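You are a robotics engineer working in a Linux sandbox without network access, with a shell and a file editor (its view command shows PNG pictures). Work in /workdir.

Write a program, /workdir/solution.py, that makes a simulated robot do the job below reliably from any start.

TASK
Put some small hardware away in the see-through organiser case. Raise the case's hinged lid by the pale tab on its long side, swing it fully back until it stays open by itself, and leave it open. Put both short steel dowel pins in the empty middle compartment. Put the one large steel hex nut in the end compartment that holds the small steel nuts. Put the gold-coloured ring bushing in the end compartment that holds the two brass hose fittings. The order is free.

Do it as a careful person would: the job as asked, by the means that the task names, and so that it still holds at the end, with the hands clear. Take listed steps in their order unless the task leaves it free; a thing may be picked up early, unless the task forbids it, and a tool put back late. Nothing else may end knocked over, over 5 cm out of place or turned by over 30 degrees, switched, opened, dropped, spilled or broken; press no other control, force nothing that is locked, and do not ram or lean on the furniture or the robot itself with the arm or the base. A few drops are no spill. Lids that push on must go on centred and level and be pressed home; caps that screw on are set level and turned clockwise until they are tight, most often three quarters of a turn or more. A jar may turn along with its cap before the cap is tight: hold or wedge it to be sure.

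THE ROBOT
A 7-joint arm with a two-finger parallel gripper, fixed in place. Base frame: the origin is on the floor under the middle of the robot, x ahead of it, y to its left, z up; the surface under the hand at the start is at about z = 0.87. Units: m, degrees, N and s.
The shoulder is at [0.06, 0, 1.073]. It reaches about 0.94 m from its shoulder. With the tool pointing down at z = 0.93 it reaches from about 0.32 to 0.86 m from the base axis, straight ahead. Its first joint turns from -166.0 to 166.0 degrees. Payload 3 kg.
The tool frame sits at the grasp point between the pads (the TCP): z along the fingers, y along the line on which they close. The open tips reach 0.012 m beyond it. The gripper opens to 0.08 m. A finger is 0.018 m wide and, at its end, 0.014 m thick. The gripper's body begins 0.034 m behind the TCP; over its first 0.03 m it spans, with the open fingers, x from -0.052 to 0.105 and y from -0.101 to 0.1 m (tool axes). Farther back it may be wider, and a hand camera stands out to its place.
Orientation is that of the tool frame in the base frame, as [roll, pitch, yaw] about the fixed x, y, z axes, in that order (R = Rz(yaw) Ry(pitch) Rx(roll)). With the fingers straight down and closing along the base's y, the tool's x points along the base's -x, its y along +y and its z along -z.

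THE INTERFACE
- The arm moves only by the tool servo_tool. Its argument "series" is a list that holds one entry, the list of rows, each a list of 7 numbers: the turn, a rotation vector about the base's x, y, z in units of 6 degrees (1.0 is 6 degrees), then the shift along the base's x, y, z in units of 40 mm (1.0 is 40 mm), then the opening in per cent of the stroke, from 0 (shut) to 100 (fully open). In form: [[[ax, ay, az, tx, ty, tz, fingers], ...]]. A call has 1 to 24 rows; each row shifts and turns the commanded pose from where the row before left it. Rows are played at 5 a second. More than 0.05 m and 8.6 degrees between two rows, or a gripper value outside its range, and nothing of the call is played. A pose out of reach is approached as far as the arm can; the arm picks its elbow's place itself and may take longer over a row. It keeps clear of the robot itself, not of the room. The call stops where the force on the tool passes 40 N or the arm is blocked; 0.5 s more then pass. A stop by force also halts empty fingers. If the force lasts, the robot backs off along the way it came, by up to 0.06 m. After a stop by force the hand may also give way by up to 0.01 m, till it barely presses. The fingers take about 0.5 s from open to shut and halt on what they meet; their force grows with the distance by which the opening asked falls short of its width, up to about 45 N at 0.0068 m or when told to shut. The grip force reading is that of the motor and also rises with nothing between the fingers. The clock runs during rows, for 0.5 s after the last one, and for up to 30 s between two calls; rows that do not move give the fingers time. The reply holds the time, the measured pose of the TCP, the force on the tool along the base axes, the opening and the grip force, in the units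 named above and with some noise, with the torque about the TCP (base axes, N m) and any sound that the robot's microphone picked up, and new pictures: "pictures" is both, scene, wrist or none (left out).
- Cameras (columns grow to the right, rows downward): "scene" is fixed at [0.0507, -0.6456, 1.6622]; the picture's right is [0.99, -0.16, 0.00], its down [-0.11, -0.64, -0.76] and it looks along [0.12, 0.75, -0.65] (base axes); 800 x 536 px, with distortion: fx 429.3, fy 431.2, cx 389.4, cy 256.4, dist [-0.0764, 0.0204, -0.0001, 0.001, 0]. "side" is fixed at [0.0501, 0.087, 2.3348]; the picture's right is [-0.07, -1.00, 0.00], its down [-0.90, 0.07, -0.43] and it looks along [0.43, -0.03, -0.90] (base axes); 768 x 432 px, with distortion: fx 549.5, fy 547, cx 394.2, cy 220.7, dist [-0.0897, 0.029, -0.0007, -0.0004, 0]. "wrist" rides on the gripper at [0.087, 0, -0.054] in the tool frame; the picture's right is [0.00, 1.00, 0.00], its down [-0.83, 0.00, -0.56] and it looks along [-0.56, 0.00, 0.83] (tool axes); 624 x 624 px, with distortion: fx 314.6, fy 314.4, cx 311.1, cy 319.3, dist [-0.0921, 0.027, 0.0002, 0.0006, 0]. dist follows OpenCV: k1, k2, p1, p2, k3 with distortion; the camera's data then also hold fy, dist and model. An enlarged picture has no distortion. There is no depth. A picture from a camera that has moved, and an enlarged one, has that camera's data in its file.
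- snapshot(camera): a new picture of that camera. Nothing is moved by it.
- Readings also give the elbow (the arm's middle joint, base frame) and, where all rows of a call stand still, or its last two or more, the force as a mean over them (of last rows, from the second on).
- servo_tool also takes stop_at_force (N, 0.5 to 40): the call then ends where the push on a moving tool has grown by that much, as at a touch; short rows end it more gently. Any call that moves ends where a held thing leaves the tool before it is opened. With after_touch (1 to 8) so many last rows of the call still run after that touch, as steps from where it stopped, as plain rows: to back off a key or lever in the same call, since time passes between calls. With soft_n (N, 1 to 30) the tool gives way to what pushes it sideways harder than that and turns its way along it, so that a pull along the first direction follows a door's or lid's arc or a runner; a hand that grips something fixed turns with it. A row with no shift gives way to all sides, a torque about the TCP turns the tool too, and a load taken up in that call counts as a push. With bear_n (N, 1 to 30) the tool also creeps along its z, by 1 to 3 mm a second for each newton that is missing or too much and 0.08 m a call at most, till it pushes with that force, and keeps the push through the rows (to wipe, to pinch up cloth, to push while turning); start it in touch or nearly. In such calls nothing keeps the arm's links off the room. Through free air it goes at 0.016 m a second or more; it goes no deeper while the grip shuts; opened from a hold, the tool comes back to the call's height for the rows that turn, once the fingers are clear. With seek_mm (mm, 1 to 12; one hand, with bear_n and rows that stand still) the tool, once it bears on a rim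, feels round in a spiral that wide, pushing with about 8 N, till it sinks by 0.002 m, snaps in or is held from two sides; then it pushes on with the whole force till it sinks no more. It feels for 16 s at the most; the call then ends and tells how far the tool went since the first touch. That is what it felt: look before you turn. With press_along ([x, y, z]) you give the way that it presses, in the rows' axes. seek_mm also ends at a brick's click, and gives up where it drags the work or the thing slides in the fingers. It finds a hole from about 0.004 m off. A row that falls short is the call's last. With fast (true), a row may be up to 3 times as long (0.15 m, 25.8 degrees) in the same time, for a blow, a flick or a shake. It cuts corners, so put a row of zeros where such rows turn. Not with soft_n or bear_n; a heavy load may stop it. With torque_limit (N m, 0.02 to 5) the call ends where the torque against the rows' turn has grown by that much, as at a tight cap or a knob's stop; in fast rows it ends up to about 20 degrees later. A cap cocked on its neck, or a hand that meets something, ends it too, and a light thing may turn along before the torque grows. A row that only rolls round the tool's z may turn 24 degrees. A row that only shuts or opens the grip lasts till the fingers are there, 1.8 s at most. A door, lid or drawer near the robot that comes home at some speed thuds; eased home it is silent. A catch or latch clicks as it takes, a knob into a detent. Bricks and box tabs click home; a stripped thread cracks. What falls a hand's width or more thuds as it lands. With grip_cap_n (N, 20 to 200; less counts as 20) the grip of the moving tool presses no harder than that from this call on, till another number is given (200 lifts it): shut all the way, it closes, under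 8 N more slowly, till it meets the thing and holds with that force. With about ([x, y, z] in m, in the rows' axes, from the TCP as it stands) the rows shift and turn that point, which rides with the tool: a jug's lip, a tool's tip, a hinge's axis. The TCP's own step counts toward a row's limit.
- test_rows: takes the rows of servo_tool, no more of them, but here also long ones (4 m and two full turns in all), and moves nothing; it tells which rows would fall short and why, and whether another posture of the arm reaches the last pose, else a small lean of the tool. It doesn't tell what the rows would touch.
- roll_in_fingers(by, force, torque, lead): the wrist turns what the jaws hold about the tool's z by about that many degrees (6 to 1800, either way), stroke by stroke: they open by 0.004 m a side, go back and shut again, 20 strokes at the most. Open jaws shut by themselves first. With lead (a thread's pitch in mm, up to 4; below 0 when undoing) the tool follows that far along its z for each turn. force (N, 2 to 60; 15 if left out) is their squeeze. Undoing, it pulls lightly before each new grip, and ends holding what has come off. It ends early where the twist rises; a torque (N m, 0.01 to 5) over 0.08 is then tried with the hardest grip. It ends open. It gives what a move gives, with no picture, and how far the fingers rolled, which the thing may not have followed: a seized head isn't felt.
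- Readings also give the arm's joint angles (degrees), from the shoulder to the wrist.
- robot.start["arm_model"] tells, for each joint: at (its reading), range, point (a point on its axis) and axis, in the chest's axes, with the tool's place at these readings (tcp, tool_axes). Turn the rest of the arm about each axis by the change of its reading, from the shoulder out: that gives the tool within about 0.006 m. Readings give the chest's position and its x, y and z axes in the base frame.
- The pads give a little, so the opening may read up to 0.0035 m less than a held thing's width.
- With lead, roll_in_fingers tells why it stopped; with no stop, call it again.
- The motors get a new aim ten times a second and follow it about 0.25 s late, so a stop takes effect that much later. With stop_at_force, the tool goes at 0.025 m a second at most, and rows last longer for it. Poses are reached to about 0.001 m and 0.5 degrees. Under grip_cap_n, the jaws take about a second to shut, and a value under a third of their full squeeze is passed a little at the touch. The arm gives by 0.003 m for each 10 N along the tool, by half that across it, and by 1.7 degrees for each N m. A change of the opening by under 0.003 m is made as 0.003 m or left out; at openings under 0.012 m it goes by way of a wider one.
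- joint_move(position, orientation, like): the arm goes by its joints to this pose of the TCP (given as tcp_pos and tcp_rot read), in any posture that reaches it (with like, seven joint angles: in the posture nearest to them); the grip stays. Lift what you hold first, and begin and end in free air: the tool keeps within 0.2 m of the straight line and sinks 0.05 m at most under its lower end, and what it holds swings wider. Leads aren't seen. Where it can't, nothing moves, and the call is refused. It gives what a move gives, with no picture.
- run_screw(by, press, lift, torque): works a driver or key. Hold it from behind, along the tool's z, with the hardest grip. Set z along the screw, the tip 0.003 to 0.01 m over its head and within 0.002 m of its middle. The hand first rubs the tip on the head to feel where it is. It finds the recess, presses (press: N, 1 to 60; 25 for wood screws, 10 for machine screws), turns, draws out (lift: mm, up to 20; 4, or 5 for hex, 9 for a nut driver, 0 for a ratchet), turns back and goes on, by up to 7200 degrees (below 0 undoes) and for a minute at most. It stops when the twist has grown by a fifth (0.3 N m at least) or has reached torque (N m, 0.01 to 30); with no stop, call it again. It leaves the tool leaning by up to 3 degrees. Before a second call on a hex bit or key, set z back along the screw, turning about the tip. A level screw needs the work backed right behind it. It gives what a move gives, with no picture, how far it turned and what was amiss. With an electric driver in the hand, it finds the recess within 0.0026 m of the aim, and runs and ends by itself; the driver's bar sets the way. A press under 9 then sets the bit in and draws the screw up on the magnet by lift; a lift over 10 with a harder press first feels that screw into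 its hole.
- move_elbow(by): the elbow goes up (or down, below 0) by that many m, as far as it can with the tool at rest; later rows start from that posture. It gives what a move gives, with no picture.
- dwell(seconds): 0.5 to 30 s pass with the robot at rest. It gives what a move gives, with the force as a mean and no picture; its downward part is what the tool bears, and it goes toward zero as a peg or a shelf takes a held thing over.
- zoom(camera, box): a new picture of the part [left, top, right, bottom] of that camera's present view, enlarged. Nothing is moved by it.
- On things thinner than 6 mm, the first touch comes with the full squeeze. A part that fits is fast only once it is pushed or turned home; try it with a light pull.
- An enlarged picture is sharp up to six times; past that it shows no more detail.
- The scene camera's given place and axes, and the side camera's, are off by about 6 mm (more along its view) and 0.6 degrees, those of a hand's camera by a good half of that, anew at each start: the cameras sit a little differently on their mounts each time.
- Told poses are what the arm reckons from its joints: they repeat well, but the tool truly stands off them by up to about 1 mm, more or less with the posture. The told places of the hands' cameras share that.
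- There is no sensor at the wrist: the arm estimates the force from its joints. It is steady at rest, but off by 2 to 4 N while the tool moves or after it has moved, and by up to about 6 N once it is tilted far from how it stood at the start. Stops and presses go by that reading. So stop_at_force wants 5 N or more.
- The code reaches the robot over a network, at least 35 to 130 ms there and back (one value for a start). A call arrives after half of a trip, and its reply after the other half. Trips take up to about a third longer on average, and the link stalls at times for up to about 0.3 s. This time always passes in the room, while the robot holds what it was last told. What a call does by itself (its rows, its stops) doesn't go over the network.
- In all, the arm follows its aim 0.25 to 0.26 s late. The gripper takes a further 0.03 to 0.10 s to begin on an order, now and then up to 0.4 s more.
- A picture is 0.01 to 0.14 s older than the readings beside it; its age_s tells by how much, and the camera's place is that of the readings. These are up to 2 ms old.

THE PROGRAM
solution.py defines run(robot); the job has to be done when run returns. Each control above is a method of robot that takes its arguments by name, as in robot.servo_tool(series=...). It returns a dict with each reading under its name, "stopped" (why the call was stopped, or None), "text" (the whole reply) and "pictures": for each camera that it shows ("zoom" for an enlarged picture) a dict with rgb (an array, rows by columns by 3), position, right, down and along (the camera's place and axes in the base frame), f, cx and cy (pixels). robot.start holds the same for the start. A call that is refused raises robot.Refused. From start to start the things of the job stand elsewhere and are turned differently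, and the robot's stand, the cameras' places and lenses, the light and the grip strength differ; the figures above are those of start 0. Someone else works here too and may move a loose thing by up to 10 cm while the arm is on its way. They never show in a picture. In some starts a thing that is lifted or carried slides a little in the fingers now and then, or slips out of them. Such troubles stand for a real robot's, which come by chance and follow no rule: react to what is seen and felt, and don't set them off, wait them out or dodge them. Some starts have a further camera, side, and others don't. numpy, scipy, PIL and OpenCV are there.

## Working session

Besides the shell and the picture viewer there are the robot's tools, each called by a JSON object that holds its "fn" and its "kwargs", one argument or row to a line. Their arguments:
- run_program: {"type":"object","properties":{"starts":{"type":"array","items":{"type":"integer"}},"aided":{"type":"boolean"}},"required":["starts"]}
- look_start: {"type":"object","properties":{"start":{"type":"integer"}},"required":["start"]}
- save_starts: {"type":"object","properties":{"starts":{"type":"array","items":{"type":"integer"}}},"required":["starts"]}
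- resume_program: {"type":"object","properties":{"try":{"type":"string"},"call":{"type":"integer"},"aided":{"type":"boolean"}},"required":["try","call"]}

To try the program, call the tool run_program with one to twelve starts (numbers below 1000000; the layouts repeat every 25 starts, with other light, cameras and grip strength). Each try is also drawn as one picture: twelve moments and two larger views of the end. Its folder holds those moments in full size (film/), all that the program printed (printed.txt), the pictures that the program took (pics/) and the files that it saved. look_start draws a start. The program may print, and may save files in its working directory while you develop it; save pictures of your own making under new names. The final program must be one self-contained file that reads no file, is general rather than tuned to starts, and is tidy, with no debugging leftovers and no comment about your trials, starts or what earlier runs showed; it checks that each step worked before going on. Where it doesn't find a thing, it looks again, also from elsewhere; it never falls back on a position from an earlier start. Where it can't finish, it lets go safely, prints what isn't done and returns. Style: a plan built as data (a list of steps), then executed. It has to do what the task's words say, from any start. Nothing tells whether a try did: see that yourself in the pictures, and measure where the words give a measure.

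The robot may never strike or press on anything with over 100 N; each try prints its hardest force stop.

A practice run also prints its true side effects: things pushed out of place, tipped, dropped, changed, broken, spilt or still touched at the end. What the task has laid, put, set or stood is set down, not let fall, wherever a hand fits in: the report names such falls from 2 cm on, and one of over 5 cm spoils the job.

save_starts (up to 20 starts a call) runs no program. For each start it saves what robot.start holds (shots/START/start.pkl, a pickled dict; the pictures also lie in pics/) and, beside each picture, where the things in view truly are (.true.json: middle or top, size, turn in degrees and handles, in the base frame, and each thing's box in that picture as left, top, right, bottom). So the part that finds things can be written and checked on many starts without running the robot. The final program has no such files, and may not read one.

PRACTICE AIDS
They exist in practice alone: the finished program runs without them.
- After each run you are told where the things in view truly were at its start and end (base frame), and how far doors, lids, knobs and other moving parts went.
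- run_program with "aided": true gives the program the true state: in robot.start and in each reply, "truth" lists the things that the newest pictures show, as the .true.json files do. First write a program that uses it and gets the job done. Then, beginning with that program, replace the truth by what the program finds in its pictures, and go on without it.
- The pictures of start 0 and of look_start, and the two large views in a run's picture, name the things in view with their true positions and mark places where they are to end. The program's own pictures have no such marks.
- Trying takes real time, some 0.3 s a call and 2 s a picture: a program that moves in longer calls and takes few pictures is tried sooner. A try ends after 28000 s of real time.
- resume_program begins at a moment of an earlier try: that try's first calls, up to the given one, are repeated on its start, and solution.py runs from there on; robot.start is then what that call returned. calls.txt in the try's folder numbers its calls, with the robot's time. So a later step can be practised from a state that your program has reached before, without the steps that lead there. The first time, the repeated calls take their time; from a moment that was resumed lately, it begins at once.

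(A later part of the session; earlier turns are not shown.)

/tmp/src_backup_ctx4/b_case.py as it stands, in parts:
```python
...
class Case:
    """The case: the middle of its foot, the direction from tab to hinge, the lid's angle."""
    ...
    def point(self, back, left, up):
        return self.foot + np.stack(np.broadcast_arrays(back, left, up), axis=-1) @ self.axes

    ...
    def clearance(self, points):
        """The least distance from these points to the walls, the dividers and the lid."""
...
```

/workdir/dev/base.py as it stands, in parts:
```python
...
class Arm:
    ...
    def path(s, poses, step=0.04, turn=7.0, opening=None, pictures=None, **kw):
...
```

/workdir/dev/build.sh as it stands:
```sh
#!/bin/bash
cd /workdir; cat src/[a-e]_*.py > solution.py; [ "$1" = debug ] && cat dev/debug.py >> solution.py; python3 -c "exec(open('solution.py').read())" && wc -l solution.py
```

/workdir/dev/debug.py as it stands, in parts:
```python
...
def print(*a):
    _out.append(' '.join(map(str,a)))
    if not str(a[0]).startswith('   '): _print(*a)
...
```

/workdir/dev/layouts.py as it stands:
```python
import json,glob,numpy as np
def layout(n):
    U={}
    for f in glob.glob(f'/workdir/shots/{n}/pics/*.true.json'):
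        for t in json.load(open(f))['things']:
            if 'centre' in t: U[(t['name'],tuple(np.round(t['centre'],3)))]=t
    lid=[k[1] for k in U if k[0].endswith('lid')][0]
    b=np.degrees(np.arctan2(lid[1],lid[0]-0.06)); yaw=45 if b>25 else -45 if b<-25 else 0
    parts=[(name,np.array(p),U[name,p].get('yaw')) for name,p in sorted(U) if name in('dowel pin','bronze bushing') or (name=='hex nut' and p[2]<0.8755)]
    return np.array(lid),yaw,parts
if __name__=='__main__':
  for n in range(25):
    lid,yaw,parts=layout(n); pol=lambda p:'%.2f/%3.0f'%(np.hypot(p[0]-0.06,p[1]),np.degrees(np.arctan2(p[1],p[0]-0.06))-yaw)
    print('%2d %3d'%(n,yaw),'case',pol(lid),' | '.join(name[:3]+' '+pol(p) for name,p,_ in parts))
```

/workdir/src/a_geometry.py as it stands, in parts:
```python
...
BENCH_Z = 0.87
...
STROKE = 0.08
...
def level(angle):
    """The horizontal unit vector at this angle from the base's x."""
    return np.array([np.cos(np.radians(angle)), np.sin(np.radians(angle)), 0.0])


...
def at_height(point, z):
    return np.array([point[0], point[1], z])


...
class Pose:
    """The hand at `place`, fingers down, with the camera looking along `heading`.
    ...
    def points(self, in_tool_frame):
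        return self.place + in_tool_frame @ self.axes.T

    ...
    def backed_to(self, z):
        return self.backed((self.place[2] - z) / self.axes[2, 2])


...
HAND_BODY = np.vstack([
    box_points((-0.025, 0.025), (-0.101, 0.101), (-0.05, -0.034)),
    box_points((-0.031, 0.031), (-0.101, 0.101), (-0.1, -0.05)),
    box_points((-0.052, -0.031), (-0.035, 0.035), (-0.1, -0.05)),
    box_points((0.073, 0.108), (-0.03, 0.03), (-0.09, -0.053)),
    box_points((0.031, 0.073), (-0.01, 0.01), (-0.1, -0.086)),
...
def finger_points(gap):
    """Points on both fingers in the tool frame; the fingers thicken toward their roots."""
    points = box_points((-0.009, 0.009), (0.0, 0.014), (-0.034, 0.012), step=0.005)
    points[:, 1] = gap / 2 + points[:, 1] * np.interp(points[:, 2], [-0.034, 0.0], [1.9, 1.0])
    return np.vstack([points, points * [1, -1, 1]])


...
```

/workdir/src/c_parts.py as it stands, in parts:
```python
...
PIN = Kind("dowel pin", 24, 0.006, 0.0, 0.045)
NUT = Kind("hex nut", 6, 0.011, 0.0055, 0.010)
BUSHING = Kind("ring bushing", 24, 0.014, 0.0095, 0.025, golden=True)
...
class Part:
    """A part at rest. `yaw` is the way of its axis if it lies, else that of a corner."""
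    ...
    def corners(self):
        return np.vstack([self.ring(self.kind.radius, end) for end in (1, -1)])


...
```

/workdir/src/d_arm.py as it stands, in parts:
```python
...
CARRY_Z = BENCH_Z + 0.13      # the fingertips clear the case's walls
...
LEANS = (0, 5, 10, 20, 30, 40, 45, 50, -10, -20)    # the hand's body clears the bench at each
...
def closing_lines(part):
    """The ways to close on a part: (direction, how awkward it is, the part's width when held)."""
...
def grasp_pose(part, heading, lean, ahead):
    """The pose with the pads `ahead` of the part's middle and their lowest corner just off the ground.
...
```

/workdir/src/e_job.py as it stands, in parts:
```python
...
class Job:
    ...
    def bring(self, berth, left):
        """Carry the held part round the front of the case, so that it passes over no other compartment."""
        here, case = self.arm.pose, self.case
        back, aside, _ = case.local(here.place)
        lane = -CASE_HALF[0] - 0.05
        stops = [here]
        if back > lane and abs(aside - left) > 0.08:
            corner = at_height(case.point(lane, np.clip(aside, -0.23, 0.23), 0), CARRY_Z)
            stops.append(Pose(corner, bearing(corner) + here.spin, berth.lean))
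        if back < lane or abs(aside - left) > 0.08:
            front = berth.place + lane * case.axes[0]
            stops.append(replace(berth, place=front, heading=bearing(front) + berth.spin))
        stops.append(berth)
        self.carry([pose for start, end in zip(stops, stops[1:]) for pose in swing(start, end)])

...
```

```bash
cd /workdir; cat > /tmp/zone.py <<'EOF'
import sys; sys.path.insert(0,'/workdir/dev')
from layouts import layout
import glob
exec(''.join(open(f).read() for f in sorted(glob.glob('/workdir/src/[a-e]_*.py'))))
from multiprocessing import Pool
def any_grasp(part,case):
    for (direction, awkward, width), flip, lean, ahead in product(closing_lines(part), (90, -90), LEANS, (0, 0.005, -0.005)):
        pose = grasp_pose(part, direction + flip, lean, ahead); entry = pose.backed_to(CARRY_Z)
        if not (pose.is_workable and entry.is_workable): continue
        opening = min(np.ptp(part.corners() @ level(direction)) + 0.018, STROKE)
        pts=np.vstack([pose.points(finger_points(opening)), pose.points(HAND_BODY)])
        if case.clearance(pts)<0.004: continue
        if case.clearance(np.vstack([pts + s*(entry.place-pose.place) for s in (0.3,0.6,1)]))>=0.004: return True
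    return False
def job(a):
    n,d=a; lid,yaw,_=layout(n); case=Case(at_height(lid,BENCH_Z)+0.0025*level(yaw),yaw,143); rng=np.random.default_rng(n); ok=[]
    for kind,lying in ((PIN,True),(PIN,True),(NUT,False),(BUSHING,True)):
        ok.append(any_grasp(Part(kind,case.point(-0.115-d,rng.uniform(-0.1,0.2),0),rng.uniform(0,180),lying),case))
    st=min(Pose(at_height(case.point(-0.115-d,l,0),CARRY_Z),yaw+90,8).stretch for l in np.arange(-0.14,0.24,0.02))
    return np.mean(ok),st
if __name__=='__main__':
    L=[0,1,3,6,8,9,14,17,19,22]
    with Pool(4) as p:
        for d in (0.02,0.035,0.05,0.065,0.08,0.1,0.12):
            r=np.array(p.map(job,[(n,d) for n in L])); print(d,'graspable %.2f'%r[:,0].mean(),r[:,0],'least stretch',np.round(np.sort(r[:,1])[:4],3),flush=True)
EOF
OMP_NUM_THREADS=1 timeout 500 python3 /tmp/zone.py
```

```text
0.02 graspable 0.42 [0.5  0.   0.25 0.25 0.75 0.25 1.   0.25 0.5  0.5 ] least stretch [0.27  0.271 0.274 0.299]
0.035 graspable 0.72 [0.75 1.   0.75 0.5  1.   0.5  1.   0.25 1.   0.5 ] least stretch [0.257 0.258 0.261 0.285]
0.05 graspable 0.88 [1.   1.   0.5  0.25 1.   1.   1.   1.   1.   1.  ] least stretch [0.244 0.245 0.248 0.272]
0.065 graspable 0.95 [1.  1.  1.  0.5 1.  1.  1.  1.  1.  1. ] least stretch [0.232 0.233 0.236 0.259]
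0.08 graspable 1.00 [1. 1. 1. 1. 1. 1. 1. 1. 1. 1.] least stretch [0.22  0.221 0.224 0.246]
0.1 graspable 1.00 [1. 1. 1. 1. 1. 1. 1. 1. 1. 1.] least stretch [0.204 0.205 0.208 0.23 ]
0.12 graspable 1.00 [1. 1. 1. 1. 1. 1. 1. 1. 1. 1.] least stretch [0.19  0.19  0.193 0.214]
```

```bash
cd /workdir; sed -i 's/lane = -CASE_HALF\[0\] - 0.05$/lane = -CASE_HALF[0] - 0.065/' src/e_job.py; grep -n "lane = " src/e_job.py; dev/build.sh; awk 'length>110{print FILENAME": "FNR": "length}' solution.py; grep -nE "development|debug|truth|open\(|pickle" solution.py
```

```text
310:        lane = -CASE_HALF[0] - 0.065
1254 solution.py
928:    def lid_is_open(self):
1063:        if not self.lid_is_open():
```

{"fn": "run_program", "kwargs": {
  "starts": [2021,3022,4024,5006,6003,7009,8000,9002,10004,11010,12012,13017],
  "aided": false
}}

```text
start 2021: the program ran to its end; ended at 331 s after 168 calls; force stops 0; side effects: none; picture: runs/026_start2021/film.png
truly, at the start (base frame, m): fitting organiser box lid middle [0.5, 0.415, 0.967], turned to -0.0 degrees (shut 0.0, open 150.0); dowel pin middle [-0.016, 0.665, 0.876], turned 131.0 degrees; fitting organiser box middle compartment top [0.502, 0.417, 0.873], turned -45.0 degrees; dowel pin middle [0.145, 0.916, 0.876], turned 165.0 degrees; hex nut middle [-0.002, 0.739, 0.875], turned 171.0 degrees; fitting organiser box left compartment top [0.42, 0.5, 0.873], turned -45.0 degrees; bronze bushing middle [0.255, 0.521, 0.882], turned -113.0 degrees
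truly, at the end (base frame, m): fitting organiser box lid middle [0.65, 0.565, 1.037], turned to 142.9 degrees (shut 0.0, open 150.0); dowel pin middle [0.482, 0.438, 0.879], turned -45.0 degrees; fitting organiser box middle compartment top [0.502, 0.418, 0.873], turned -45.0 degrees; dowel pin middle [0.511, 0.409, 0.879], turned 45.0 degrees; hex nut middle [0.436, 0.483, 0.878], turned 135.0 degrees; fitting organiser box left compartment top [0.42, 0.5, 0.873], turned -45.0 degrees; bronze bushing middle [0.567, 0.355, 0.885], turned -168.0 degrees; fitting organiser box right compartment top [0.584, 0.335, 0.873], turned -45.0 degrees; fitting organiser box middle [0.502, 0.418, 0.917], turned -45.0 degrees; hose fitting middle [0.493, 0.293, 0.891], turned -38.0 degrees; hose fitting middle [0.518, 0.27, 0.891], turned -44.0 degrees; hex nut middle [0.363, 0.422, 0.876], turned -48.0 degrees; hex nut middle [0.343, 0.441, 0.876], turned -40.0 degrees; hex nut middle [0.323, 0.462, 0.876], turned -37.0 degrees; steel parallel middle [0.615, 0.76, 1.268], turned -44.0 degrees; quick-change holder middle [0.856, 0.53, 1.293], turned -46.0 degrees
truly, parts that move: fitting organiser box lid turns from 0 (shut) to 150 (open) degrees: -0 at the start, -0 to 142.9 on the way, 142.9 at the end
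All is put away.

start 3022: the program ran to its end; ended at 314 s after 166 calls; force stops 0; side effects: none; picture: runs/026_start3022/film.png
truly, at the start (base frame, m): fitting organiser box lid middle [0.465, 0.309, 0.967], turned to -0.0 degrees (shut 0.0, open 150.0); dowel pin middle [0.1, 0.424, 0.876], turned 14.0 degrees; fitting organiser box middle compartment top [0.467, 0.311, 0.873], turned -45.0 degrees; dowel pin middle [-0.018, 0.646, 0.876], turned 148.0 degrees; hex nut middle [0.064, 0.66, 0.875], turned 94.0 degrees; fitting organiser box left compartment top [0.384, 0.394, 0.873], turned -45.0 degrees; bronze bushing middle [0.27, 0.212, 0.882], turned -137.0 degrees; fitting organiser box right compartment top [0.549, 0.229, 0.873], turned -45.0 degrees; steel parallel middle [0.58, 0.654, 1.268], turned -44.0 degrees
truly, at the end (base frame, m): fitting organiser box lid middle [0.614, 0.459, 1.037], turned to 142.9 degrees (shut 0.0, open 150.0); dowel pin middle [0.45, 0.328, 0.879], turned 135.0 degrees; fitting organiser box middle compartment top [0.467, 0.311, 0.873], turned -45.0 degrees; dowel pin middle [0.485, 0.293, 0.879], turned 135.0 degrees; hex nut middle [0.4, 0.377, 0.878], turned 135.0 degrees; fitting organiser box left compartment top [0.384, 0.394, 0.873], turned -45.0 degrees; bronze bushing middle [0.534, 0.246, 0.885], turned 149.0 degrees; fitting organiser box right compartment top [0.549, 0.229, 0.873], turned -45.0 degrees; fitting organiser box middle [0.467, 0.311, 0.917], turned -45.0 degrees; hose fitting middle [0.458, 0.187, 0.891], turned -38.0 degrees; hose fitting middle [0.482, 0.164, 0.891], turned -44.0 degrees; hex nut middle [0.328, 0.316, 0.876], turned -48.0 degrees; hex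 nut middle [0.307, 0.334, 0.876], turned -40.0 degrees; hex nut middle [0.287, 0.355, 0.876], turned -37.0 degrees; steel parallel middle [0.58, 0.654, 1.268], turned -44.0 degrees; quick-change holder middle [0.82, 0.424, 1.293], turned -46.0 degrees
truly, parts that move: fitting organiser box lid turns from 0 (shut) to 150 (open) degrees: -0 at the start, -0 to 143.1 on the way, 142.9 at the end
All is put away.

start 4024: the program ran to its end; ended at 400 s after 197 calls; force stops 0; side effects: none; picture: runs/026_start4024/film.png
truly, at the start (base frame, m): fitting organiser box lid middle [0.168, -0.536, 0.967], turned to -0.0 degrees (shut 0.0, open 150.0); dowel pin middle [0.306, -0.111, 0.876], turned -61.0 degrees; fitting organiser box middle compartment top [0.17, -0.537, 0.873], turned -135.0 degrees; dowel pin middle [0.839, -0.105, 0.876], turned -38.0 degrees; hex nut middle [0.386, -0.266, 0.875], turned -140.0 degrees; fitting organiser box left compartment top [0.252, -0.455, 0.873], turned -135.0 degrees; bronze bushing middle [0.228, -0.183, 0.882], turned 179.0 degrees; fitting organiser box right compartment top [0.087, -0.62, 0.873], turned -135.0 degrees
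truly, at the end (base frame, m): fitting organiser box lid middle [0.318, -0.686, 1.038], turned to 142.8 degrees (shut 0.0, open 150.0); dowel pin middle [0.187, -0.519, 0.879], turned -134.0 degrees; fitting organiser box middle compartment top [0.17, -0.538, 0.873], turned -135.0 degrees; dowel pin middle [0.151, -0.555, 0.879], turned -134.0 degrees; hex nut middle [0.236, -0.47, 0.878], turned 166.0 degrees; fitting organiser box left compartment top [0.253, -0.455, 0.873], turned -135.0 degrees; bronze bushing middle [0.102, -0.608, 0.885], turned 100.0 degrees; fitting organiser box right compartment top [0.088, -0.62, 0.873], turned -135.0 degrees; fitting organiser box middle [0.17, -0.538, 0.917], turned -135.0 degrees; hose fitting middle [0.046, -0.529, 0.891], turned -128.0 degrees; hose fitting middle [0.022, -0.554, 0.891], turned -134.0 degrees; hex nut middle [0.175, -0.399, 0.876], turned -138.0 degrees; hex nut middle [0.193, -0.379, 0.876], turned -130.0 degrees; hex nut middle [0.214, -0.359, 0.876], turned -127.0 degrees; steel parallel middle [0.512, -0.65, 1.268], turned -134.0 degrees; quick-change holder middle [0.283, -0.891, 1.293], turned -136.0 degrees
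truly, parts that move: fitting organiser box lid turns from 0 (shut) to 150 (open) degrees: -0 at the start, -0 to 142.8 on the way, 142.8 at the end
All is put away.

start 5006: the program ran to its end; ended at 380 s after 183 calls; force stops 0; side effects: none; picture: runs/026_start5006/film.png
truly, at the start (base frame, m): fitting organiser box lid middle [0.309, -0.394, 0.967], turned to -0.0 degrees (shut 0.0, open 150.0); dowel pin middle [0.569, 0.011, 0.876], turned 38.0 degrees; fitting organiser box middle compartment top [0.311, -0.396, 0.873], turned -135.0 degrees; dowel pin middle [0.892, -0.034, 0.876], turned -154.0 degrees; hex nut middle [0.735, 0.039, 0.875], turned -55.0 degrees; fitting organiser box left compartment top [0.394, -0.313, 0.873], turned -135.0 degrees; bronze bushing middle [0.387, -0.046, 0.882], turned -88.0 degrees; fitting organiser box right compartment top [0.229, -0.478, 0.873], turned -135.0 degrees
truly, at the end (base frame, m): fitting organiser box lid middle [0.459, -0.544, 1.037], turned to 142.9 degrees (shut 0.0, open 150.0); dowel pin middle [0.292, -0.415, 0.879], turned 45.0 degrees; fitting organiser box middle compartment top [0.312, -0.396, 0.873], turned -135.0 degrees; dowel pin middle [0.328, -0.38, 0.879], turned -135.0 degrees; hex nut middle [0.377, -0.33, 0.878], turned -74.0 degrees; fitting organiser box left compartment top [0.394, -0.314, 0.873], turned -135.0 degrees; bronze bushing middle [0.245, -0.464, 0.885], turned 137.0 degrees; fitting organiser box right compartment top [0.229, -0.478, 0.873], turned -135.0 degrees; fitting organiser box middle [0.312, -0.396, 0.917], turned -135.0 degrees; hose fitting middle [0.187, -0.387, 0.891], turned -128.0 degrees; hose fitting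 middle [0.164, -0.412, 0.891], turned -134.0 degrees; hex nut middle [0.316, -0.257, 0.876], turned -138.0 degrees; hex nut middle [0.335, -0.237, 0.876], turned -131.0 degrees; hex nut middle [0.356, -0.217, 0.876], turned -127.0 degrees; steel parallel middle [0.654, -0.509, 1.268], turned -134.0 degrees; quick-change holder middle [0.424, -0.75, 1.293], turned -136.0 degrees
truly, parts that move: fitting organiser box lid turns from 0 (shut) to 150 (open) degrees: -0 at the start, -0 to 143 on the way, 142.9 at the end
All is put away.

start 6003: the program ran to its end; ended at 365 s after 179 calls; force stops 0; side effects: none; picture: runs/026_start6003/film.png
truly, at the start (base frame, m): fitting organiser box lid middle [0.239, -0.465, 0.967], turned to -0.0 degrees (shut 0.0, open 150.0); dowel pin middle [0.422, -0.039, 0.876], turned 61.0 degrees; fitting organiser box middle compartment top [0.24, -0.467, 0.873], turned -135.0 degrees; dowel pin middle [0.897, -0.074, 0.876], turned 178.0 degrees; hex nut middle [0.488, -0.148, 0.875], turned -117.0 degrees; fitting organiser box left compartment top [0.323, -0.384, 0.873], turned -135.0 degrees; bronze bushing middle [0.494, 0.003, 0.882], turned 40.0 degrees; fitting organiser box right compartment top [0.158, -0.549, 0.873], turned -135.0 degrees; steel parallel middle [0.583, -0.58, 1.268], turned -134.0 degrees; plastic case middle [0.751, -0.482, 1.282], turned -134.0 degrees; vee block middle [0.82, -0.357, 1.285], turned -135.0 degrees
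truly, at the end (base frame, m): fitting organiser box lid middle [0.389, -0.615, 1.038], turned to 142.9 degrees (shut 0.0, open 150.0); dowel pin middle [0.221, -0.487, 0.879], turned 45.0 degrees; fitting organiser box middle compartment top [0.241, -0.467, 0.873], turned -135.0 degrees; dowel pin middle [0.26, -0.448, 0.879], turned -135.0 degrees; hex nut middle [0.34, -0.368, 0.878], turned 165.0 degrees; fitting organiser box left compartment top [0.323, -0.385, 0.873], turned -135.0 degrees; bronze bushing middle [0.177, -0.533, 0.885], turned -100.0 degrees; fitting organiser box right compartment top [0.158, -0.55, 0.873], turned -135.0 degrees; fitting organiser box middle [0.241, -0.467, 0.917], turned -135.0 degrees; hose fitting middle [0.116, -0.458, 0.891], turned -128.0 degrees; hose fitting middle [0.093, -0.483, 0.891], turned -134.0 degrees; hex nut middle [0.246, -0.328, 0.876], turned -138.0 degrees; hex nut middle [0.264, -0.308, 0.876], turned -130.0 degrees; hex nut middle [0.285, -0.288, 0.876], turned -127.0 degrees; steel parallel middle [0.583, -0.58, 1.268], turned -134.0 degrees; quick-change holder middle [0.353, -0.82, 1.293], turned -136.0 degrees
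truly, parts that move: fitting organiser box lid turns from 0 (shut) to 150 (open) degrees: -0 at the start, -0 to 142.9 on the way, 142.9 at the end
All is put away.

start 7009: the program ran to its end; ended at 341 s after 166 calls; force stops 0; side effects: none; picture: runs/026_start7009/film.png
truly, at the start (base frame, m): fitting organiser box lid middle [0.547, -0.11, 0.967], turned to -0.0 degrees (shut 0.0, open 150.0); dowel pin middle [0.504, 0.439, 0.876], turned -64.0 degrees; dowel pin middle [0.7, 0.628, 0.876], turned -127.0 degrees; hex nut middle [0.524, 0.343, 0.875], turned -102.0 degrees; fitting organiser box left compartment top [0.55, 0.006, 0.873], turned -90.0 degrees; bronze bushing middle [0.397, 0.327, 0.882], turned -152.0 degrees; fitting organiser box right compartment top [0.55, -0.227, 0.873], turned -90.0 degrees; steel parallel middle [0.872, 0.052, 1.268], turned -89.0 degrees; quick-change holder middle [0.88, -0.281, 1.293], turned -91.0 degrees; plastic case middle [0.925, -0.122, 1.285], turned -93.0 degrees
truly, at the end (base frame, m): fitting organiser box lid middle [0.759, -0.11, 1.037], turned to 142.9 degrees (shut 0.0, open 150.0); dowel pin middle [0.55, -0.136, 0.879], turned -91.0 degrees; fitting organiser box middle compartment top [0.55, -0.11, 0.873], turned -90.0 degrees; dowel pin middle [0.549, -0.089, 0.879], turned -93.0 degrees; hex nut middle [0.551, -0.015, 0.878], turned -150.0 degrees; fitting organiser box left compartment top [0.551, 0.007, 0.873], turned -90.0 degrees; bronze bushing middle [0.55, -0.204, 0.885], turned 68.0 degrees; fitting organiser box right compartment top [0.55, -0.226, 0.873], turned -90.0 degrees; fitting organiser box middle [0.55, -0.11, 0.917], turned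 -90.0 degrees; hose fitting middle [0.456, -0.191, 0.891], turned -83.0 degrees; hose fitting middle [0.457, -0.225, 0.891], turned -89.0 degrees; hex nut middle [0.456, -0.008, 0.876], turned -93.0 degrees; hex nut middle [0.454, 0.019, 0.876], turned -86.0 degrees; hex nut middle [0.455, 0.048, 0.876], turned -83.0 degrees; steel parallel middle [0.872, 0.052, 1.268], turned -89.0 degrees; quick-change holder middle [0.88, -0.281, 1.293], turned -91.0 degrees
truly, parts that move: fitting organiser box lid turns from 0 (shut) to 150 (open) degrees: -0 at the start, -0 to 142.9 on the way, 142.9 at the end
All is put away.

start 8000: the program ran to its end; ended at 315 s after 162 calls; force stops 0; side effects: none; picture: runs/026_start8000/film.png
truly, at the start (base frame, m): fitting organiser box lid middle [0.597, -0.11, 0.967], turned to -0.0 degrees (shut 0.0, open 150.0); dowel pin middle [0.458, 0.273, 0.876], turned -163.0 degrees; fitting organiser box middle compartment top [0.6, -0.11, 0.873], turned -90.0 degrees; dowel pin middle [0.607, 0.473, 0.876], turned 152.0 degrees; hex nut middle [0.396, 0.08, 0.875], turned -139.0 degrees; fitting organiser box left compartment top [0.6, 0.006, 0.873], turned -90.0 degrees; bronze bushing middle [0.476, 0.394, 0.882], turned -75.0 degrees
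truly, at the end (base frame, m): fitting organiser box lid middle [0.81, -0.11, 1.038], turned to 142.8 degrees (shut 0.0, open 150.0); dowel pin middle [0.599, -0.085, 0.879], turned 91.0 degrees; fitting organiser box middle compartment top [0.601, -0.11, 0.873], turned -90.0 degrees; dowel pin middle [0.6, -0.139, 0.879], turned -90.0 degrees; hex nut middle [0.6, 0.028, 0.878], turned 151.0 degrees; fitting organiser box left compartment top [0.601, 0.006, 0.873], turned -90.0 degrees; bronze bushing middle [0.6, -0.206, 0.885], turned 152.0 degrees; fitting organiser box right compartment top [0.601, -0.227, 0.873], turned -90.0 degrees; fitting organiser box middle [0.601, -0.11, 0.917], turned -90.0 degrees; hose fitting middle [0.507, -0.192, 0.891], turned -83.0 degrees; hose fitting middle [0.507, -0.226, 0.891], turned -89.0 degrees; hex nut middle [0.506, -0.009, 0.876], turned -93.0 degrees; hex nut middle [0.505, 0.019, 0.876], turned -85.0 degrees; hex nut middle [0.505, 0.048, 0.876], turned -82.0 degrees; steel parallel middle [0.922, 0.052, 1.268], turned -89.0 degrees; quick-change holder middle [0.93, -0.281, 1.293], turned -91.0 degrees
truly, parts that move: fitting organiser box lid turns from 0 (shut) to 150 (open) degrees: -0 at the start, -0 to 142.8 on the way, 142.8 at the end
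All is put away.

start 9002: the program ran to its end; ended at 354 s after 177 calls; force stops 0; side effects: none; picture: runs/026_start9002/film.png
truly, at the start (base frame, m): fitting organiser box lid middle [0.465, 0.38, 0.967], turned to -0.0 degrees (shut 0.0, open 150.0); dowel pin middle [0.042, 0.704, 0.876], turned -18.0 degrees; fitting organiser box middle compartment top [0.467, 0.382, 0.873], turned -45.0 degrees; dowel pin middle [0.115, 0.841, 0.876], turned 165.0 degrees; hex nut middle [0.063, 0.779, 0.875], turned -138.0 degrees; fitting organiser box left compartment top [0.384, 0.464, 0.873], turned -45.0 degrees; bronze bushing middle [0.262, 0.537, 0.882], turned -123.0 degrees; fitting organiser box right compartment top [0.549, 0.299, 0.873], turned -45.0 degrees
truly, at the end (base frame, m): fitting organiser box lid middle [0.615, 0.53, 1.038], turned to 142.9 degrees (shut 0.0, open 150.0); dowel pin middle [0.483, 0.363, 0.879], turned -46.0 degrees; fitting organiser box middle compartment top [0.467, 0.383, 0.873], turned -45.0 degrees; dowel pin middle [0.464, 0.385, 0.879], turned -136.0 degrees; hex nut middle [0.4, 0.449, 0.878], turned 134.0 degrees; fitting organiser box left compartment top [0.385, 0.466, 0.873], turned -45.0 degrees; bronze bushing middle [0.562, 0.29, 0.885], turned -170.0 degrees; fitting organiser box right compartment top [0.549, 0.3, 0.873], turned -45.0 degrees; fitting organiser box middle [0.467, 0.383, 0.917], turned -45.0 degrees; hose fitting middle [0.458, 0.258, 0.891], turned -38.0 degrees; hose fitting middle [0.482, 0.235, 0.891], turned -44.0 degrees; hex nut middle [0.328, 0.388, 0.876], turned -48.0 degrees; hex nut middle [0.308, 0.406, 0.876], turned -41.0 degrees; hex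 nut middle [0.288, 0.427, 0.876], turned -38.0 degrees; steel parallel middle [0.58, 0.725, 1.268], turned -44.0 degrees; quick-change holder middle [0.82, 0.495, 1.293], turned -46.0 degrees
truly, parts that move: fitting organiser box lid turns from 0 (shut) to 150 (open) degrees: -0 at the start, -0 to 142.9 on the way, 142.9 at the end
All is put away.

start 10004: the program ran to its end; ended at 321 s after 166 calls; force stops 0; side effects: none; picture: runs/026_start10004/film.png
truly, at the start (base frame, m): fitting organiser box lid middle [0.598, -0.01, 0.967], turned to -0.0 degrees (shut 0.0, open 150.0); dowel pin middle [0.385, 0.448, 0.876], turned -100.0 degrees; fitting organiser box middle compartment top [0.6, -0.01, 0.873], turned -90.0 degrees; dowel pin middle [0.58, 0.516, 0.876], turned 152.0 degrees; hex nut middle [0.435, 0.585, 0.875], turned -8.0 degrees; fitting organiser box left compartment top [0.6, 0.106, 0.873], turned -90.0 degrees; bronze bushing middle [0.493, 0.223, 0.882], turned 0.0 degrees; fitting organiser box right compartment top [0.6, -0.127, 0.873], turned -90.0 degrees
truly, at the end (base frame, m): fitting organiser box lid middle [0.81, -0.01, 1.038], turned to 142.9 degrees (shut 0.0, open 150.0); dowel pin middle [0.599, -0.036, 0.879], turned -90.0 degrees; fitting organiser box middle compartment top [0.601, -0.01, 0.873], turned -90.0 degrees; dowel pin middle [0.6, 0.015, 0.879], turned -90.0 degrees; hex nut middle [0.599, 0.128, 0.878], turned -151.0 degrees; fitting organiser box left compartment top [0.601, 0.107, 0.873], turned -90.0 degrees; bronze bushing middle [0.602, -0.145, 0.885], turned -64.0 degrees; fitting organiser box right compartment top [0.601, -0.126, 0.873], turned -90.0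 degrees; fitting organiser box middle [0.601, -0.01, 0.917], turned -90.0 degrees; hose fitting middle [0.507, -0.091, 0.891], turned -84.0 degrees; hose fitting middle [0.507, -0.125, 0.891], turned -89.0 degrees; hex nut middle [0.506, 0.092, 0.876], turned -93.0 degrees; hex nut middle [0.505, 0.119, 0.876], turned -86.0 degrees; hex nut middle [0.506, 0.149, 0.876], turned -83.0 degrees; steel parallel middle [0.922, 0.152, 1.268], turned -89.0 degrees; quick-change holder middle [0.93, -0.181, 1.293], turned -91.0 degrees
truly, parts that move: fitting organiser box lid turns from 0 (shut) to 150 (open) degrees: -0 at the start, -0 to 142.9 on the way, 142.9 at the end
All is put away.

start 11010: the program ran to its end; ended at 300 s after 157 calls; force stops 0; side effects: none; picture: runs/026_start11010/film.png
truly, at the start (base frame, m): fitting organiser box lid middle [0.598, -0.11, 0.967], turned to -0.0 degrees (shut 0.0, open 150.0); dowel pin middle [0.525, 0.211, 0.876], turned -95.0 degrees; fitting organiser box middle compartment top [0.6, -0.11, 0.873], turned -90.0 degrees; dowel pin middle [0.563, 0.514, 0.876], turned -169.0 degrees; hex nut middle [0.552, 0.313, 0.875], turned 177.0 degrees; fitting organiser box left compartment top [0.6, 0.007, 0.873], turned -90.0 degrees; bronze bushing middle [0.62, 0.352, 0.882], turned 128.0 degrees; fitting organiser box right compartment top [0.6, -0.227, 0.873], turned -90.0 degrees
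truly, at the end (base frame, m): fitting organiser box lid middle [0.809, -0.11, 1.037], turned to 143.0 degrees (shut 0.0, open 150.0); dowel pin middle [0.599, -0.087, 0.879], turned -180.0 degrees; fitting organiser box middle compartment top [0.6, -0.11, 0.873], turned -90.0 degrees; dowel pin middle [0.6, -0.125, 0.879], turned 179.0 degrees; hex nut middle [0.599, -0.016, 0.878], turned 150.0 degrees; fitting organiser box left compartment top [0.6, 0.007, 0.873], turned -90.0 degrees; bronze bushing middle [0.599, -0.248, 0.885], turned 155.0 degrees; fitting organiser box right compartment top [0.6, -0.226, 0.873], turned -90.0 degrees; fitting organiser box middle [0.6, -0.11, 0.917], turned -90.0 degrees; hose fitting middle [0.506, -0.192, 0.891], turned -83.0 degrees; hose fitting middle [0.507, -0.225, 0.891], turned -89.0 degrees; hex nut middle [0.505, -0.008, 0.876], turned -93.0 degrees; hex nut middle [0.504, 0.019, 0.876], turned -85.0 degrees; hex nut middle [0.505, 0.048, 0.876], turned -82.0 degrees; steel parallel middle [0.922, 0.052, 1.268], turned -89.0 degrees; quick-change holder middle [0.93, -0.28, 1.293], turned -91.0 degrees
truly, parts that move: fitting organiser box lid turns from 0 (shut) to 150 (open) degrees: -0 at the start, -0 to 143 on the way, 143 at the end; red tool cabinet top drawer slides from 0 (shut) to 344 (open) mm: 0 at the start, 0 to 0 on the way, 0 at the end
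All is put away.

start 12012: the program ran to its end; ended at 330 s after 164 calls; force stops 0; side effects: none; picture: runs/026_start12012/film.png
truly, at the start (base frame, m): fitting organiser box lid middle [0.598, -0.06, 0.967], turned to -0.0 degrees (shut 0.0, open 150.0); dowel pin middle [0.397, 0.487, 0.876], turned 21.0 degrees; fitting organiser box middle compartment top [0.6, -0.06, 0.873], turned -90.0 degrees; dowel pin middle [0.712, 0.543, 0.876], turned -93.0 degrees; hex nut middle [0.724, 0.364, 0.875], turned -112.0 degrees; fitting organiser box left compartment top [0.6, 0.057, 0.873], turned -90.0 degrees; bronze bushing middle [0.442, 0.369, 0.882], turned -153.0 degrees; fitting organiser box right compartment top [0.6, -0.177, 0.873], turned -90.0 degrees
truly, at the end (base frame, m): fitting organiser box lid middle [0.81, -0.06, 1.038], turned to 142.7 degrees (shut 0.0, open 150.0); dowel pin middle [0.6, -0.035, 0.879], turned -90.0 degrees; fitting organiser box middle compartment top [0.601, -0.06, 0.873], turned -90.0 degrees; dowel pin middle [0.6, -0.075, 0.879], turned -179.0 degrees; hex nut middle [0.601, 0.034, 0.878], turned -90.0 degrees; fitting organiser box left compartment top [0.602, 0.057, 0.873], turned -90.0 degrees; bronze bushing middle [0.601, -0.198, 0.885], turned 147.0 degrees; fitting organiser box right compartment top [0.601, -0.176, 0.873], turned -90.0 degrees; fitting organiser box middle [0.601, -0.06, 0.917], turned -90.0 degrees; hose fitting middle [0.507, -0.142, 0.891], turned -83.0 degrees; hose fitting middle [0.508, -0.175, 0.891], turned -89.0 degrees; hex nut middle [0.506, 0.042, 0.876], turned -93.0 degrees; hex nut middle [0.505, 0.069, 0.876], turned -85.0 degrees; hex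 nut middle [0.506, 0.098, 0.876], turned -82.0 degrees; steel parallel middle [0.922, 0.102, 1.268], turned -89.0 degrees; quick-change holder middle [0.93, -0.23, 1.293], turned -91.0 degrees
truly, parts that move: fitting organiser box lid turns from 0 (shut) to 150 (open) degrees: -0 at the start, -0 to 142.8 on the way, 142.7 at the end; red tool cabinet top drawer slides from 0 (shut) to 344 (open) mm: 0 at the start, 0 to 0 on the way, 0 at the end
All is put away.

start 13017: the program ran to its end; ended at 330 s after 163 calls; force stops 0; side effects: none; picture: runs/026_start13017/film.png
truly, at the start (base frame, m): fitting organiser box lid middle [0.394, 0.38, 0.967], turned to -0.0 degrees (shut 0.0, open 150.0); dowel pin middle [0.043, 0.602, 0.876], turned 4.0 degrees; fitting organiser box middle compartment top [0.396, 0.382, 0.873], turned -45.0 degrees; dowel pin middle [0.02, 0.855, 0.876], turned 76.0 degrees; hex nut middle [0.206, 0.515, 0.875], turned 129.0 degrees; fitting organiser box left compartment top [0.313, 0.464, 0.873], turned -45.0 degrees; bronze bushing middle [0.138, 0.699, 0.882], turned -54.0 degrees; fitting organiser box right compartment top [0.478, 0.299, 0.873], turned -45.0 degrees; quick-change holder middle [0.75, 0.495, 1.293], turned -46.0 degrees; steel parallel middle [0.509, 0.725, 1.268], turned -44.0 degrees; plastic case middle [0.669, 0.639, 1.285], turned -47.0 degrees
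truly, at the end (base frame, m): fitting organiser box lid middle [0.544, 0.53, 1.038], turned to 142.8 degrees (shut 0.0, open 150.0); dowel pin middle [0.416, 0.363, 0.879], turned -45.0 degrees; fitting organiser box middle compartment top [0.396, 0.383, 0.873], turned -45.0 degrees; dowel pin middle [0.378, 0.399, 0.879], turned 135.0 degrees; hex nut middle [0.33, 0.448, 0.878], turned 135.0 degrees; fitting organiser box left compartment top [0.314, 0.465, 0.873], turned -45.0 degrees; bronze bushing middle [0.494, 0.284, 0.885], turned -69.0 degrees; fitting organiser box right compartment top [0.479, 0.3, 0.873], turned -45.0 degrees; fitting organiser box middle [0.396, 0.383, 0.917], turned -45.0 degrees; hose fitting middle [0.388, 0.258, 0.891], turned -38.0 degrees; hose fitting middle [0.412, 0.235, 0.891], turned -44.0 degrees; hex nut middle [0.257, 0.387, 0.876], turned -48.0 degrees; hex nut middle [0.237, 0.405, 0.876], turned -40.0 degrees; hex nut middle [0.217, 0.426, 0.876], turned -37.0 degrees; steel parallel middle [0.509, 0.725, 1.268], turned -44.0 degrees; quick-change holder middle [0.75, 0.495, 1.293], turned -46.0 degrees
truly, parts that move: fitting organiser box lid turns from 0 (shut) to 150 (open) degrees: -0 at the start, -0 to 143 on the way, 142.8 at the end; red tool cabinet top drawer slides from 0 (shut) to 344 (open) mm: 0 at the start, 0 to 0 on the way, 0 at the end
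All is put away.
```

{"fn": "run_program", "kwargs": {
  "starts": [14001,15005,16007,17008,18011,19013,20014],
  "aided": false
}}

```text
start 14001: the program ran to its end; ended at 325 s after 166 calls; force stops 0; side effects: none; picture: runs/027_start14001/film.png
truly, at the start (base frame, m): fitting organiser box lid middle [0.5, 0.345, 0.967], turned to -0.0 degrees (shut 0.0, open 150.0); dowel pin middle [0.069, 0.82, 0.876], turned 166.0 degrees; fitting organiser box middle compartment top [0.502, 0.346, 0.873], turned -45.0 degrees; dowel pin middle [0.098, 0.875, 0.876], turned -22.0 degrees; hex nut middle [0.158, 0.488, 0.875], turned -5.0 degrees; fitting organiser box left compartment top [0.42, 0.429, 0.873], turned -45.0 degrees; bronze bushing middle [0.235, 0.401, 0.882], turned -91.0 degrees; fitting organiser box right compartment top [0.585, 0.264, 0.873], turned -45.0 degrees
truly, at the end (base frame, m): fitting organiser box lid middle [0.65, 0.495, 1.037], turned to 142.9 degrees (shut 0.0, open 150.0); dowel pin middle [0.483, 0.367, 0.879], turned -46.0 degrees; fitting organiser box middle compartment top [0.502, 0.347, 0.873], turned -45.0 degrees; dowel pin middle [0.517, 0.332, 0.879], turned -135.0 degrees; hex nut middle [0.405, 0.446, 0.878], turned -104.0 degrees; fitting organiser box left compartment top [0.42, 0.43, 0.873], turned -45.0 degrees; bronze bushing middle [0.568, 0.282, 0.885], turned -144.0 degrees; fitting organiser box right compartment top [0.584, 0.264, 0.873], turned -45.0 degrees; fitting organiser box middle [0.502, 0.347, 0.917], turned -45.0 degrees; hose fitting middle [0.493, 0.223, 0.891], turned -38.0 degrees; hose fitting middle [0.518, 0.199, 0.891], turned -44.0 degrees;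 hex nut middle [0.363, 0.352, 0.876], turned -48.0 degrees; hex nut middle [0.343, 0.37, 0.876], turned -41.0 degrees; hex nut middle [0.323, 0.391, 0.876], turned -38.0 degrees; steel parallel middle [0.615, 0.689, 1.268], turned -44.0 degrees; quick-change holder middle [0.856, 0.459, 1.293], turned -46.0 degrees
truly, parts that move: fitting organiser box lid turns from 0 (shut) to 150 (open) degrees: -0 at the start, -0 to 142.9 on the way, 142.9 at the end
All is put away.

start 15005: the program ran to its end; ended at 367 s after 183 calls; force stops 0; side effects: none; picture: runs/027_start15005/film.png
truly, at the start (base frame, m): fitting organiser box lid middle [0.465, 0.38, 0.967], turned to -0.0 degrees (shut 0.0, open 150.0); dowel pin middle [0.24, 0.611, 0.876], turned 119.0 degrees; fitting organiser box middle compartment top [0.467, 0.382, 0.873], turned -45.0 degrees; dowel pin middle [0.317, 0.806, 0.876], turned 48.0 degrees; hex nut middle [0.009, 0.566, 0.875], turned -178.0 degrees; fitting organiser box left compartment top [0.384, 0.464, 0.873], turned -45.0 degrees; bronze bushing middle [0.216, 0.372, 0.882], turned 142.0 degrees; fitting organiser box right compartment top [0.549, 0.299, 0.873], turned -45.0 degrees
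truly, at the end (base frame, m): fitting organiser box lid middle [0.615, 0.53, 1.038], turned to 142.9 degrees (shut 0.0, open 150.0); dowel pin middle [0.446, 0.401, 0.879], turned -45.0 degrees; fitting organiser box middle compartment top [0.467, 0.383, 0.873], turned -45.0 degrees; dowel pin middle [0.484, 0.366, 0.879], turned -44.0 degrees; hex nut middle [0.4, 0.449, 0.878], turned -166.0 degrees; fitting organiser box left compartment top [0.385, 0.465, 0.873], turned -45.0 degrees; bronze bushing middle [0.533, 0.317, 0.885], turned 58.0 degrees; fitting organiser box right compartment top [0.549, 0.3, 0.873], turned -45.0 degrees; fitting organiser box middle [0.467, 0.383, 0.917], turned -45.0 degrees; hose fitting middle [0.458, 0.258, 0.891], turned -38.0 degrees; hose fitting middle [0.483, 0.235, 0.891], turned -44.0 degrees; hex nut middle [0.328, 0.387, 0.876], turned -48.0 degrees; hex nut middle [0.308, 0.406, 0.876], turned -41.0 degrees; hex nut middle [0.288, 0.427, 0.876], turned -38.0 degrees; steel parallel middle [0.58, 0.724, 1.268], turned -44.0 degrees; quick-change holder middle [0.82, 0.495, 1.293], turned -46.0 degrees
truly, parts that move: fitting organiser box lid turns from 0 (shut) to 150 (open) degrees: -0 at the start, -0 to 142.9 on the way, 142.9 at the end
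put the other pin in the middle compartment: the fingers did not close squarely on the dowel pin
All is put away.

start 16007: the program ran to its end; ended at 325 s after 165 calls; force stops 0; side effects: none; picture: runs/027_start16007/film.png
truly, at the start (base frame, m): fitting organiser box lid middle [0.429, 0.416, 0.967], turned to -0.0 degrees (shut 0.0, open 150.0); dowel pin middle [0.122, 0.738, 0.876], turned -115.0 degrees; fitting organiser box middle compartment top [0.431, 0.417, 0.873], turned -45.0 degrees; dowel pin middle [0.084, 0.882, 0.876], turned -67.0 degrees; hex nut middle [0.126, 0.518, 0.875], turned 128.0 degrees; fitting organiser box left compartment top [0.349, 0.5, 0.873], turned -45.0 degrees; bronze bushing middle [0.011, 0.545, 0.882], turned -67.0 degrees; fitting organiser box right compartment top [0.514, 0.335, 0.873], turned -45.0 degrees
truly, at the end (base frame, m): fitting organiser box lid middle [0.579, 0.565, 1.037], turned to 143.0 degrees (shut 0.0, open 150.0); dowel pin middle [0.412, 0.433, 0.879], turned 135.0 degrees; fitting organiser box middle compartment top [0.431, 0.418, 0.873], turned -45.0 degrees; dowel pin middle [0.445, 0.4, 0.879], turned 134.0 degrees; hex nut middle [0.364, 0.483, 0.878], turned 75.0 degrees; fitting organiser box left compartment top [0.349, 0.5, 0.873], turned -45.0 degrees; bronze bushing middle [0.529, 0.317, 0.885], turned -110.0 degrees; fitting organiser box right compartment top [0.514, 0.335, 0.873], turned -45.0 degrees; fitting organiser box middle [0.431, 0.418, 0.917], turned -45.0 degrees; hose fitting middle [0.422, 0.293, 0.891], turned -38.0 degrees; hose fitting middle [0.447, 0.27, 0.891], turned -44.0 degrees; hex nut middle [0.292, 0.422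, 0.876], turned -48.0 degrees; hex nut middle [0.272, 0.441, 0.876], turned -40.0 degrees; hex nut middle [0.252, 0.462, 0.876], turned -37.0 degrees; steel parallel middle [0.544, 0.76, 1.268], turned -44.0 degrees; quick-change holder middle [0.785, 0.53, 1.293], turned -46.0 degrees
truly, parts that move: fitting organiser box lid turns from 0 (shut) to 150 (open) degrees: -0 at the start, -0 to 143.1 on the way, 143 at the end; red tool cabinet top drawer slides from 0 (shut) to 344 (open) mm: 0 at the start, 0 to 0 on the way, 0 at the end
All is put away.

start 17008: the program ran to its end; ended at 358 s after 174 calls; force stops 0; side effects: none; picture: runs/027_start17008/film.png
truly, at the start (base frame, m): fitting organiser box lid middle [0.168, -0.536, 0.967], turned to -0.0 degrees (shut 0.0, open 150.0); dowel pin middle [0.536, -0.105, 0.876], turned 17.0 degrees; fitting organiser box middle compartment top [0.17, -0.537, 0.873], turned -135.0 degrees; dowel pin middle [0.8, -0.112, 0.876], turned -22.0 degrees; hex nut middle [0.562, -0.029, 0.875], turned -75.0 degrees; fitting organiser box left compartment top [0.252, -0.455, 0.873], turned -135.0 degrees; bronze bushing middle [0.52, -0.218, 0.882], turned 36.0 degrees; fitting organiser box right compartment top [0.087, -0.62, 0.873], turned -135.0 degrees
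truly, at the end (base frame, m): fitting organiser box lid middle [0.318, -0.686, 1.038], turned to 142.8 degrees (shut 0.0, open 150.0); dowel pin middle [0.152, -0.555, 0.879], turned 45.0 degrees; fitting organiser box middle compartment top [0.171, -0.538, 0.873], turned -135.0 degrees; dowel pin middle [0.188, -0.519, 0.879], turned -135.0 degrees; hex nut middle [0.268, -0.44, 0.878], turned 164.0 degrees; fitting organiser box left compartment top [0.253, -0.456, 0.873], turned -135.0 degrees; bronze bushing middle [0.073, -0.635, 0.885], turned -9.0 degrees; fitting organiser box right compartment top [0.088, -0.62, 0.873], turned -135.0 degrees; fitting organiser box middle [0.171, -0.538, 0.917], turned -135.0 degrees; hose fitting middle [0.046, -0.529, 0.891], turned -128.0 degrees; hose fitting middle [0.023, -0.553, 0.891], turned -134.0 degrees; hex nut middle [0.175, -0.399, 0.876], turned -138.0 degrees; hex nut middle [0.194, -0.379, 0.876], turned -131.0 degrees; hex nut middle [0.215, -0.359, 0.876], turned -128.0 degrees; steel parallel middle [0.512, -0.65, 1.268], turned -134.0 degrees; quick-change holder middle [0.283, -0.891, 1.293], turned -136.0 degrees
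truly, parts that move: fitting organiser box lid turns from 0 (shut) to 150 (open) degrees: -0 at the start, -0 to 142.8 on the way, 142.8 at the end
All is put away.

start 18011: the program ran to its end; ended at 360 s after 179 calls; force stops 0; side effects: none; picture: runs/027_start18011/film.png
truly, at the start (base frame, m): fitting organiser box lid middle [0.309, -0.465, 0.967], turned to -0.0 degrees (shut 0.0, open 150.0); dowel pin middle [0.625, -0.177, 0.876], turned 140.0 degrees; fitting organiser box middle compartment top [0.311, -0.467, 0.873], turned -135.0 degrees; dowel pin middle [0.925, -0.027, 0.876], turned -146.0 degrees; hex nut middle [0.709, -0.037, 0.875], turned 17.0 degrees; fitting organiser box left compartment top [0.394, -0.384, 0.873], turned -135.0 degrees; bronze bushing middle [0.482, -0.158, 0.882], turned -24.0 degrees
truly, at the end (base frame, m): fitting organiser box lid middle [0.459, -0.615, 1.037], turned to 142.9 degrees (shut 0.0, open 150.0); dowel pin middle [0.301, -0.477, 0.879], turned 134.0 degrees; fitting organiser box middle compartment top [0.312, -0.467, 0.873], turned -135.0 degrees; dowel pin middle [0.326, -0.453, 0.879], turned -135.0 degrees; hex nut middle [0.377, -0.401, 0.878], turned 45.0 degrees; fitting organiser box left compartment top [0.394, -0.384, 0.873], turned -135.0 degrees; bronze bushing middle [0.246, -0.533, 0.885], turned -108.0 degrees; fitting organiser box right compartment top [0.229, -0.549, 0.873], turned -135.0 degrees; fitting organiser box middle [0.312, -0.467, 0.917], turned -135.0 degrees; hose fitting middle [0.187, -0.458, 0.891], turned -128.0 degrees; hose fitting middle [0.164, -0.482, 0.891], turned -134.0 degrees; hex nut middle [0.316, -0.328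, 0.876], turned -138.0 degrees; hex nut middle [0.335, -0.308, 0.876], turned -130.0 degrees; hex nut middle [0.356, -0.288, 0.876], turned -127.0 degrees; steel parallel middle [0.654, -0.58, 1.268], turned -134.0 degrees; quick-change holder middle [0.424, -0.82, 1.293], turned -136.0 degrees
truly, parts that move: fitting organiser box lid turns from 0 (shut) to 150 (open) degrees: -0 at the start, -0 to 142.9 on the way, 142.9 at the end
All is put away.

start 19013: the program ran to its end; ended at 315 s after 159 calls; force stops 0; side effects: none; picture: runs/027_start19013/film.png
truly, at the start (base frame, m): fitting organiser box lid middle [0.597, -0.11, 0.967], turned to -0.0 degrees (shut 0.0, open 150.0); dowel pin middle [0.441, 0.239, 0.876], turned 169.0 degrees; fitting organiser box middle compartment top [0.6, -0.11, 0.873], turned -90.0 degrees; dowel pin middle [0.655, 0.355, 0.876], turned 10.0 degrees; hex nut middle [0.641, 0.311, 0.875], turned -150.0 degrees; fitting organiser box left compartment top [0.6, 0.006, 0.873], turned -90.0 degrees; bronze bushing middle [0.496, 0.293, 0.882], turned 11.0 degrees; fitting organiser box right compartment top [0.6, -0.227, 0.873], turned -90.0 degrees
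truly, at the end (base frame, m): fitting organiser box lid middle [0.81, -0.11, 1.037], turned to 142.9 degrees (shut 0.0, open 150.0); dowel pin middle [0.599, -0.084, 0.879], turned 90.0 degrees; fitting organiser box middle compartment top [0.601, -0.11, 0.873], turned -90.0 degrees; dowel pin middle [0.6, -0.137, 0.879], turned 89.0 degrees; hex nut middle [0.6, -0.015, 0.878], turned -150.0 degrees; fitting organiser box left compartment top [0.601, 0.007, 0.873], turned -90.0 degrees; bronze bushing middle [0.599, -0.204, 0.885], turned -78.0 degrees; fitting organiser box right compartment top [0.6, -0.227, 0.873], turned -90.0 degrees; fitting organiser box middle [0.601, -0.11, 0.917], turned -90.0 degrees; hose fitting middle [0.506, -0.192, 0.891], turned -83.0 degrees; hose fitting middle [0.507, -0.225, 0.891], turned -89.0 degrees; hex nut middle [0.506, -0.008, 0.876], turned -93.0 degrees; hex nut middle [0.504, 0.019, 0.876], turned -86.0 degrees; hex nut middle [0.505, 0.048, 0.876], turned -83.0 degrees; steel parallel middle [0.922, 0.052, 1.268], turned -89.0 degrees; quick-change holder middle [0.93, -0.281, 1.293], turned -91.0 degrees
truly, parts that move: fitting organiser box lid turns from 0 (shut) to 150 (open) degrees: -0 at the start, -0 to 142.9 on the way, 142.9 at the end
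All is put away.

start 20014: the program ran to its end; ended at 350 s after 171 calls; force stops 0; side effects: none; picture: runs/027_start20014/film.png
truly, at the start (base frame, m): fitting organiser box lid middle [0.415, -0.5, 0.967], turned to -0.0 degrees (shut 0.0, open 150.0); dowel pin middle [0.661, -0.241, 0.876], turned -119.0 degrees; fitting organiser box middle compartment top [0.417, -0.502, 0.873], turned -135.0 degrees; dowel pin middle [0.788, -0.241, 0.876], turned 10.0 degrees; hex nut middle [0.652, -0.17, 0.875], turned -16.0 degrees; fitting organiser box left compartment top [0.5, -0.42, 0.873], turned -135.0 degrees; bronze bushing middle [0.52, -0.308, 0.882], turned -112.0 degrees; fitting organiser box right compartment top [0.335, -0.585, 0.873], turned -135.0 degrees
truly, at the end (base frame, m): fitting organiser box lid middle [0.566, -0.65, 1.037], turned to 142.9 degrees (shut 0.0, open 150.0); dowel pin middle [0.412, -0.505, 0.879], turned 136.0 degrees; fitting organiser box middle compartment top [0.418, -0.502, 0.873], turned -135.0 degrees; dowel pin middle [0.435, -0.485, 0.879], turned 45.0 degrees; hex nut middle [0.483, -0.435, 0.878], turned -74.0 degrees; fitting organiser box left compartment top [0.501, -0.42, 0.873], turned -135.0 degrees; bronze bushing middle [0.319, -0.599, 0.885], turned -117.0 degrees; fitting organiser box right compartment top [0.335, -0.584, 0.873], turned -135.0 degrees; fitting organiser box middle [0.418, -0.502, 0.917], turned -135.0 degrees; hose fitting middle [0.294, -0.493, 0.891], turned -129.0 degrees; hose fitting middle [0.27, -0.517, 0.891], turned -134.0 degrees; hex nut middle [0.423, -0.363, 0.876], turned -138.0 degrees; hex nut middle [0.442, -0.343, 0.876],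 turned -131.0 degrees; hex nut middle [0.463, -0.323, 0.876], turned -128.0 degrees; steel parallel middle [0.76, -0.615, 1.268], turned -134.0 degrees; quick-change holder middle [0.53, -0.856, 1.293], turned -136.0 degrees
truly, parts that move: fitting organiser box lid turns from 0 (shut) to 150 (open) degrees: -0 at the start, -0 to 143 on the way, 142.9 at the end
All is put away.
```

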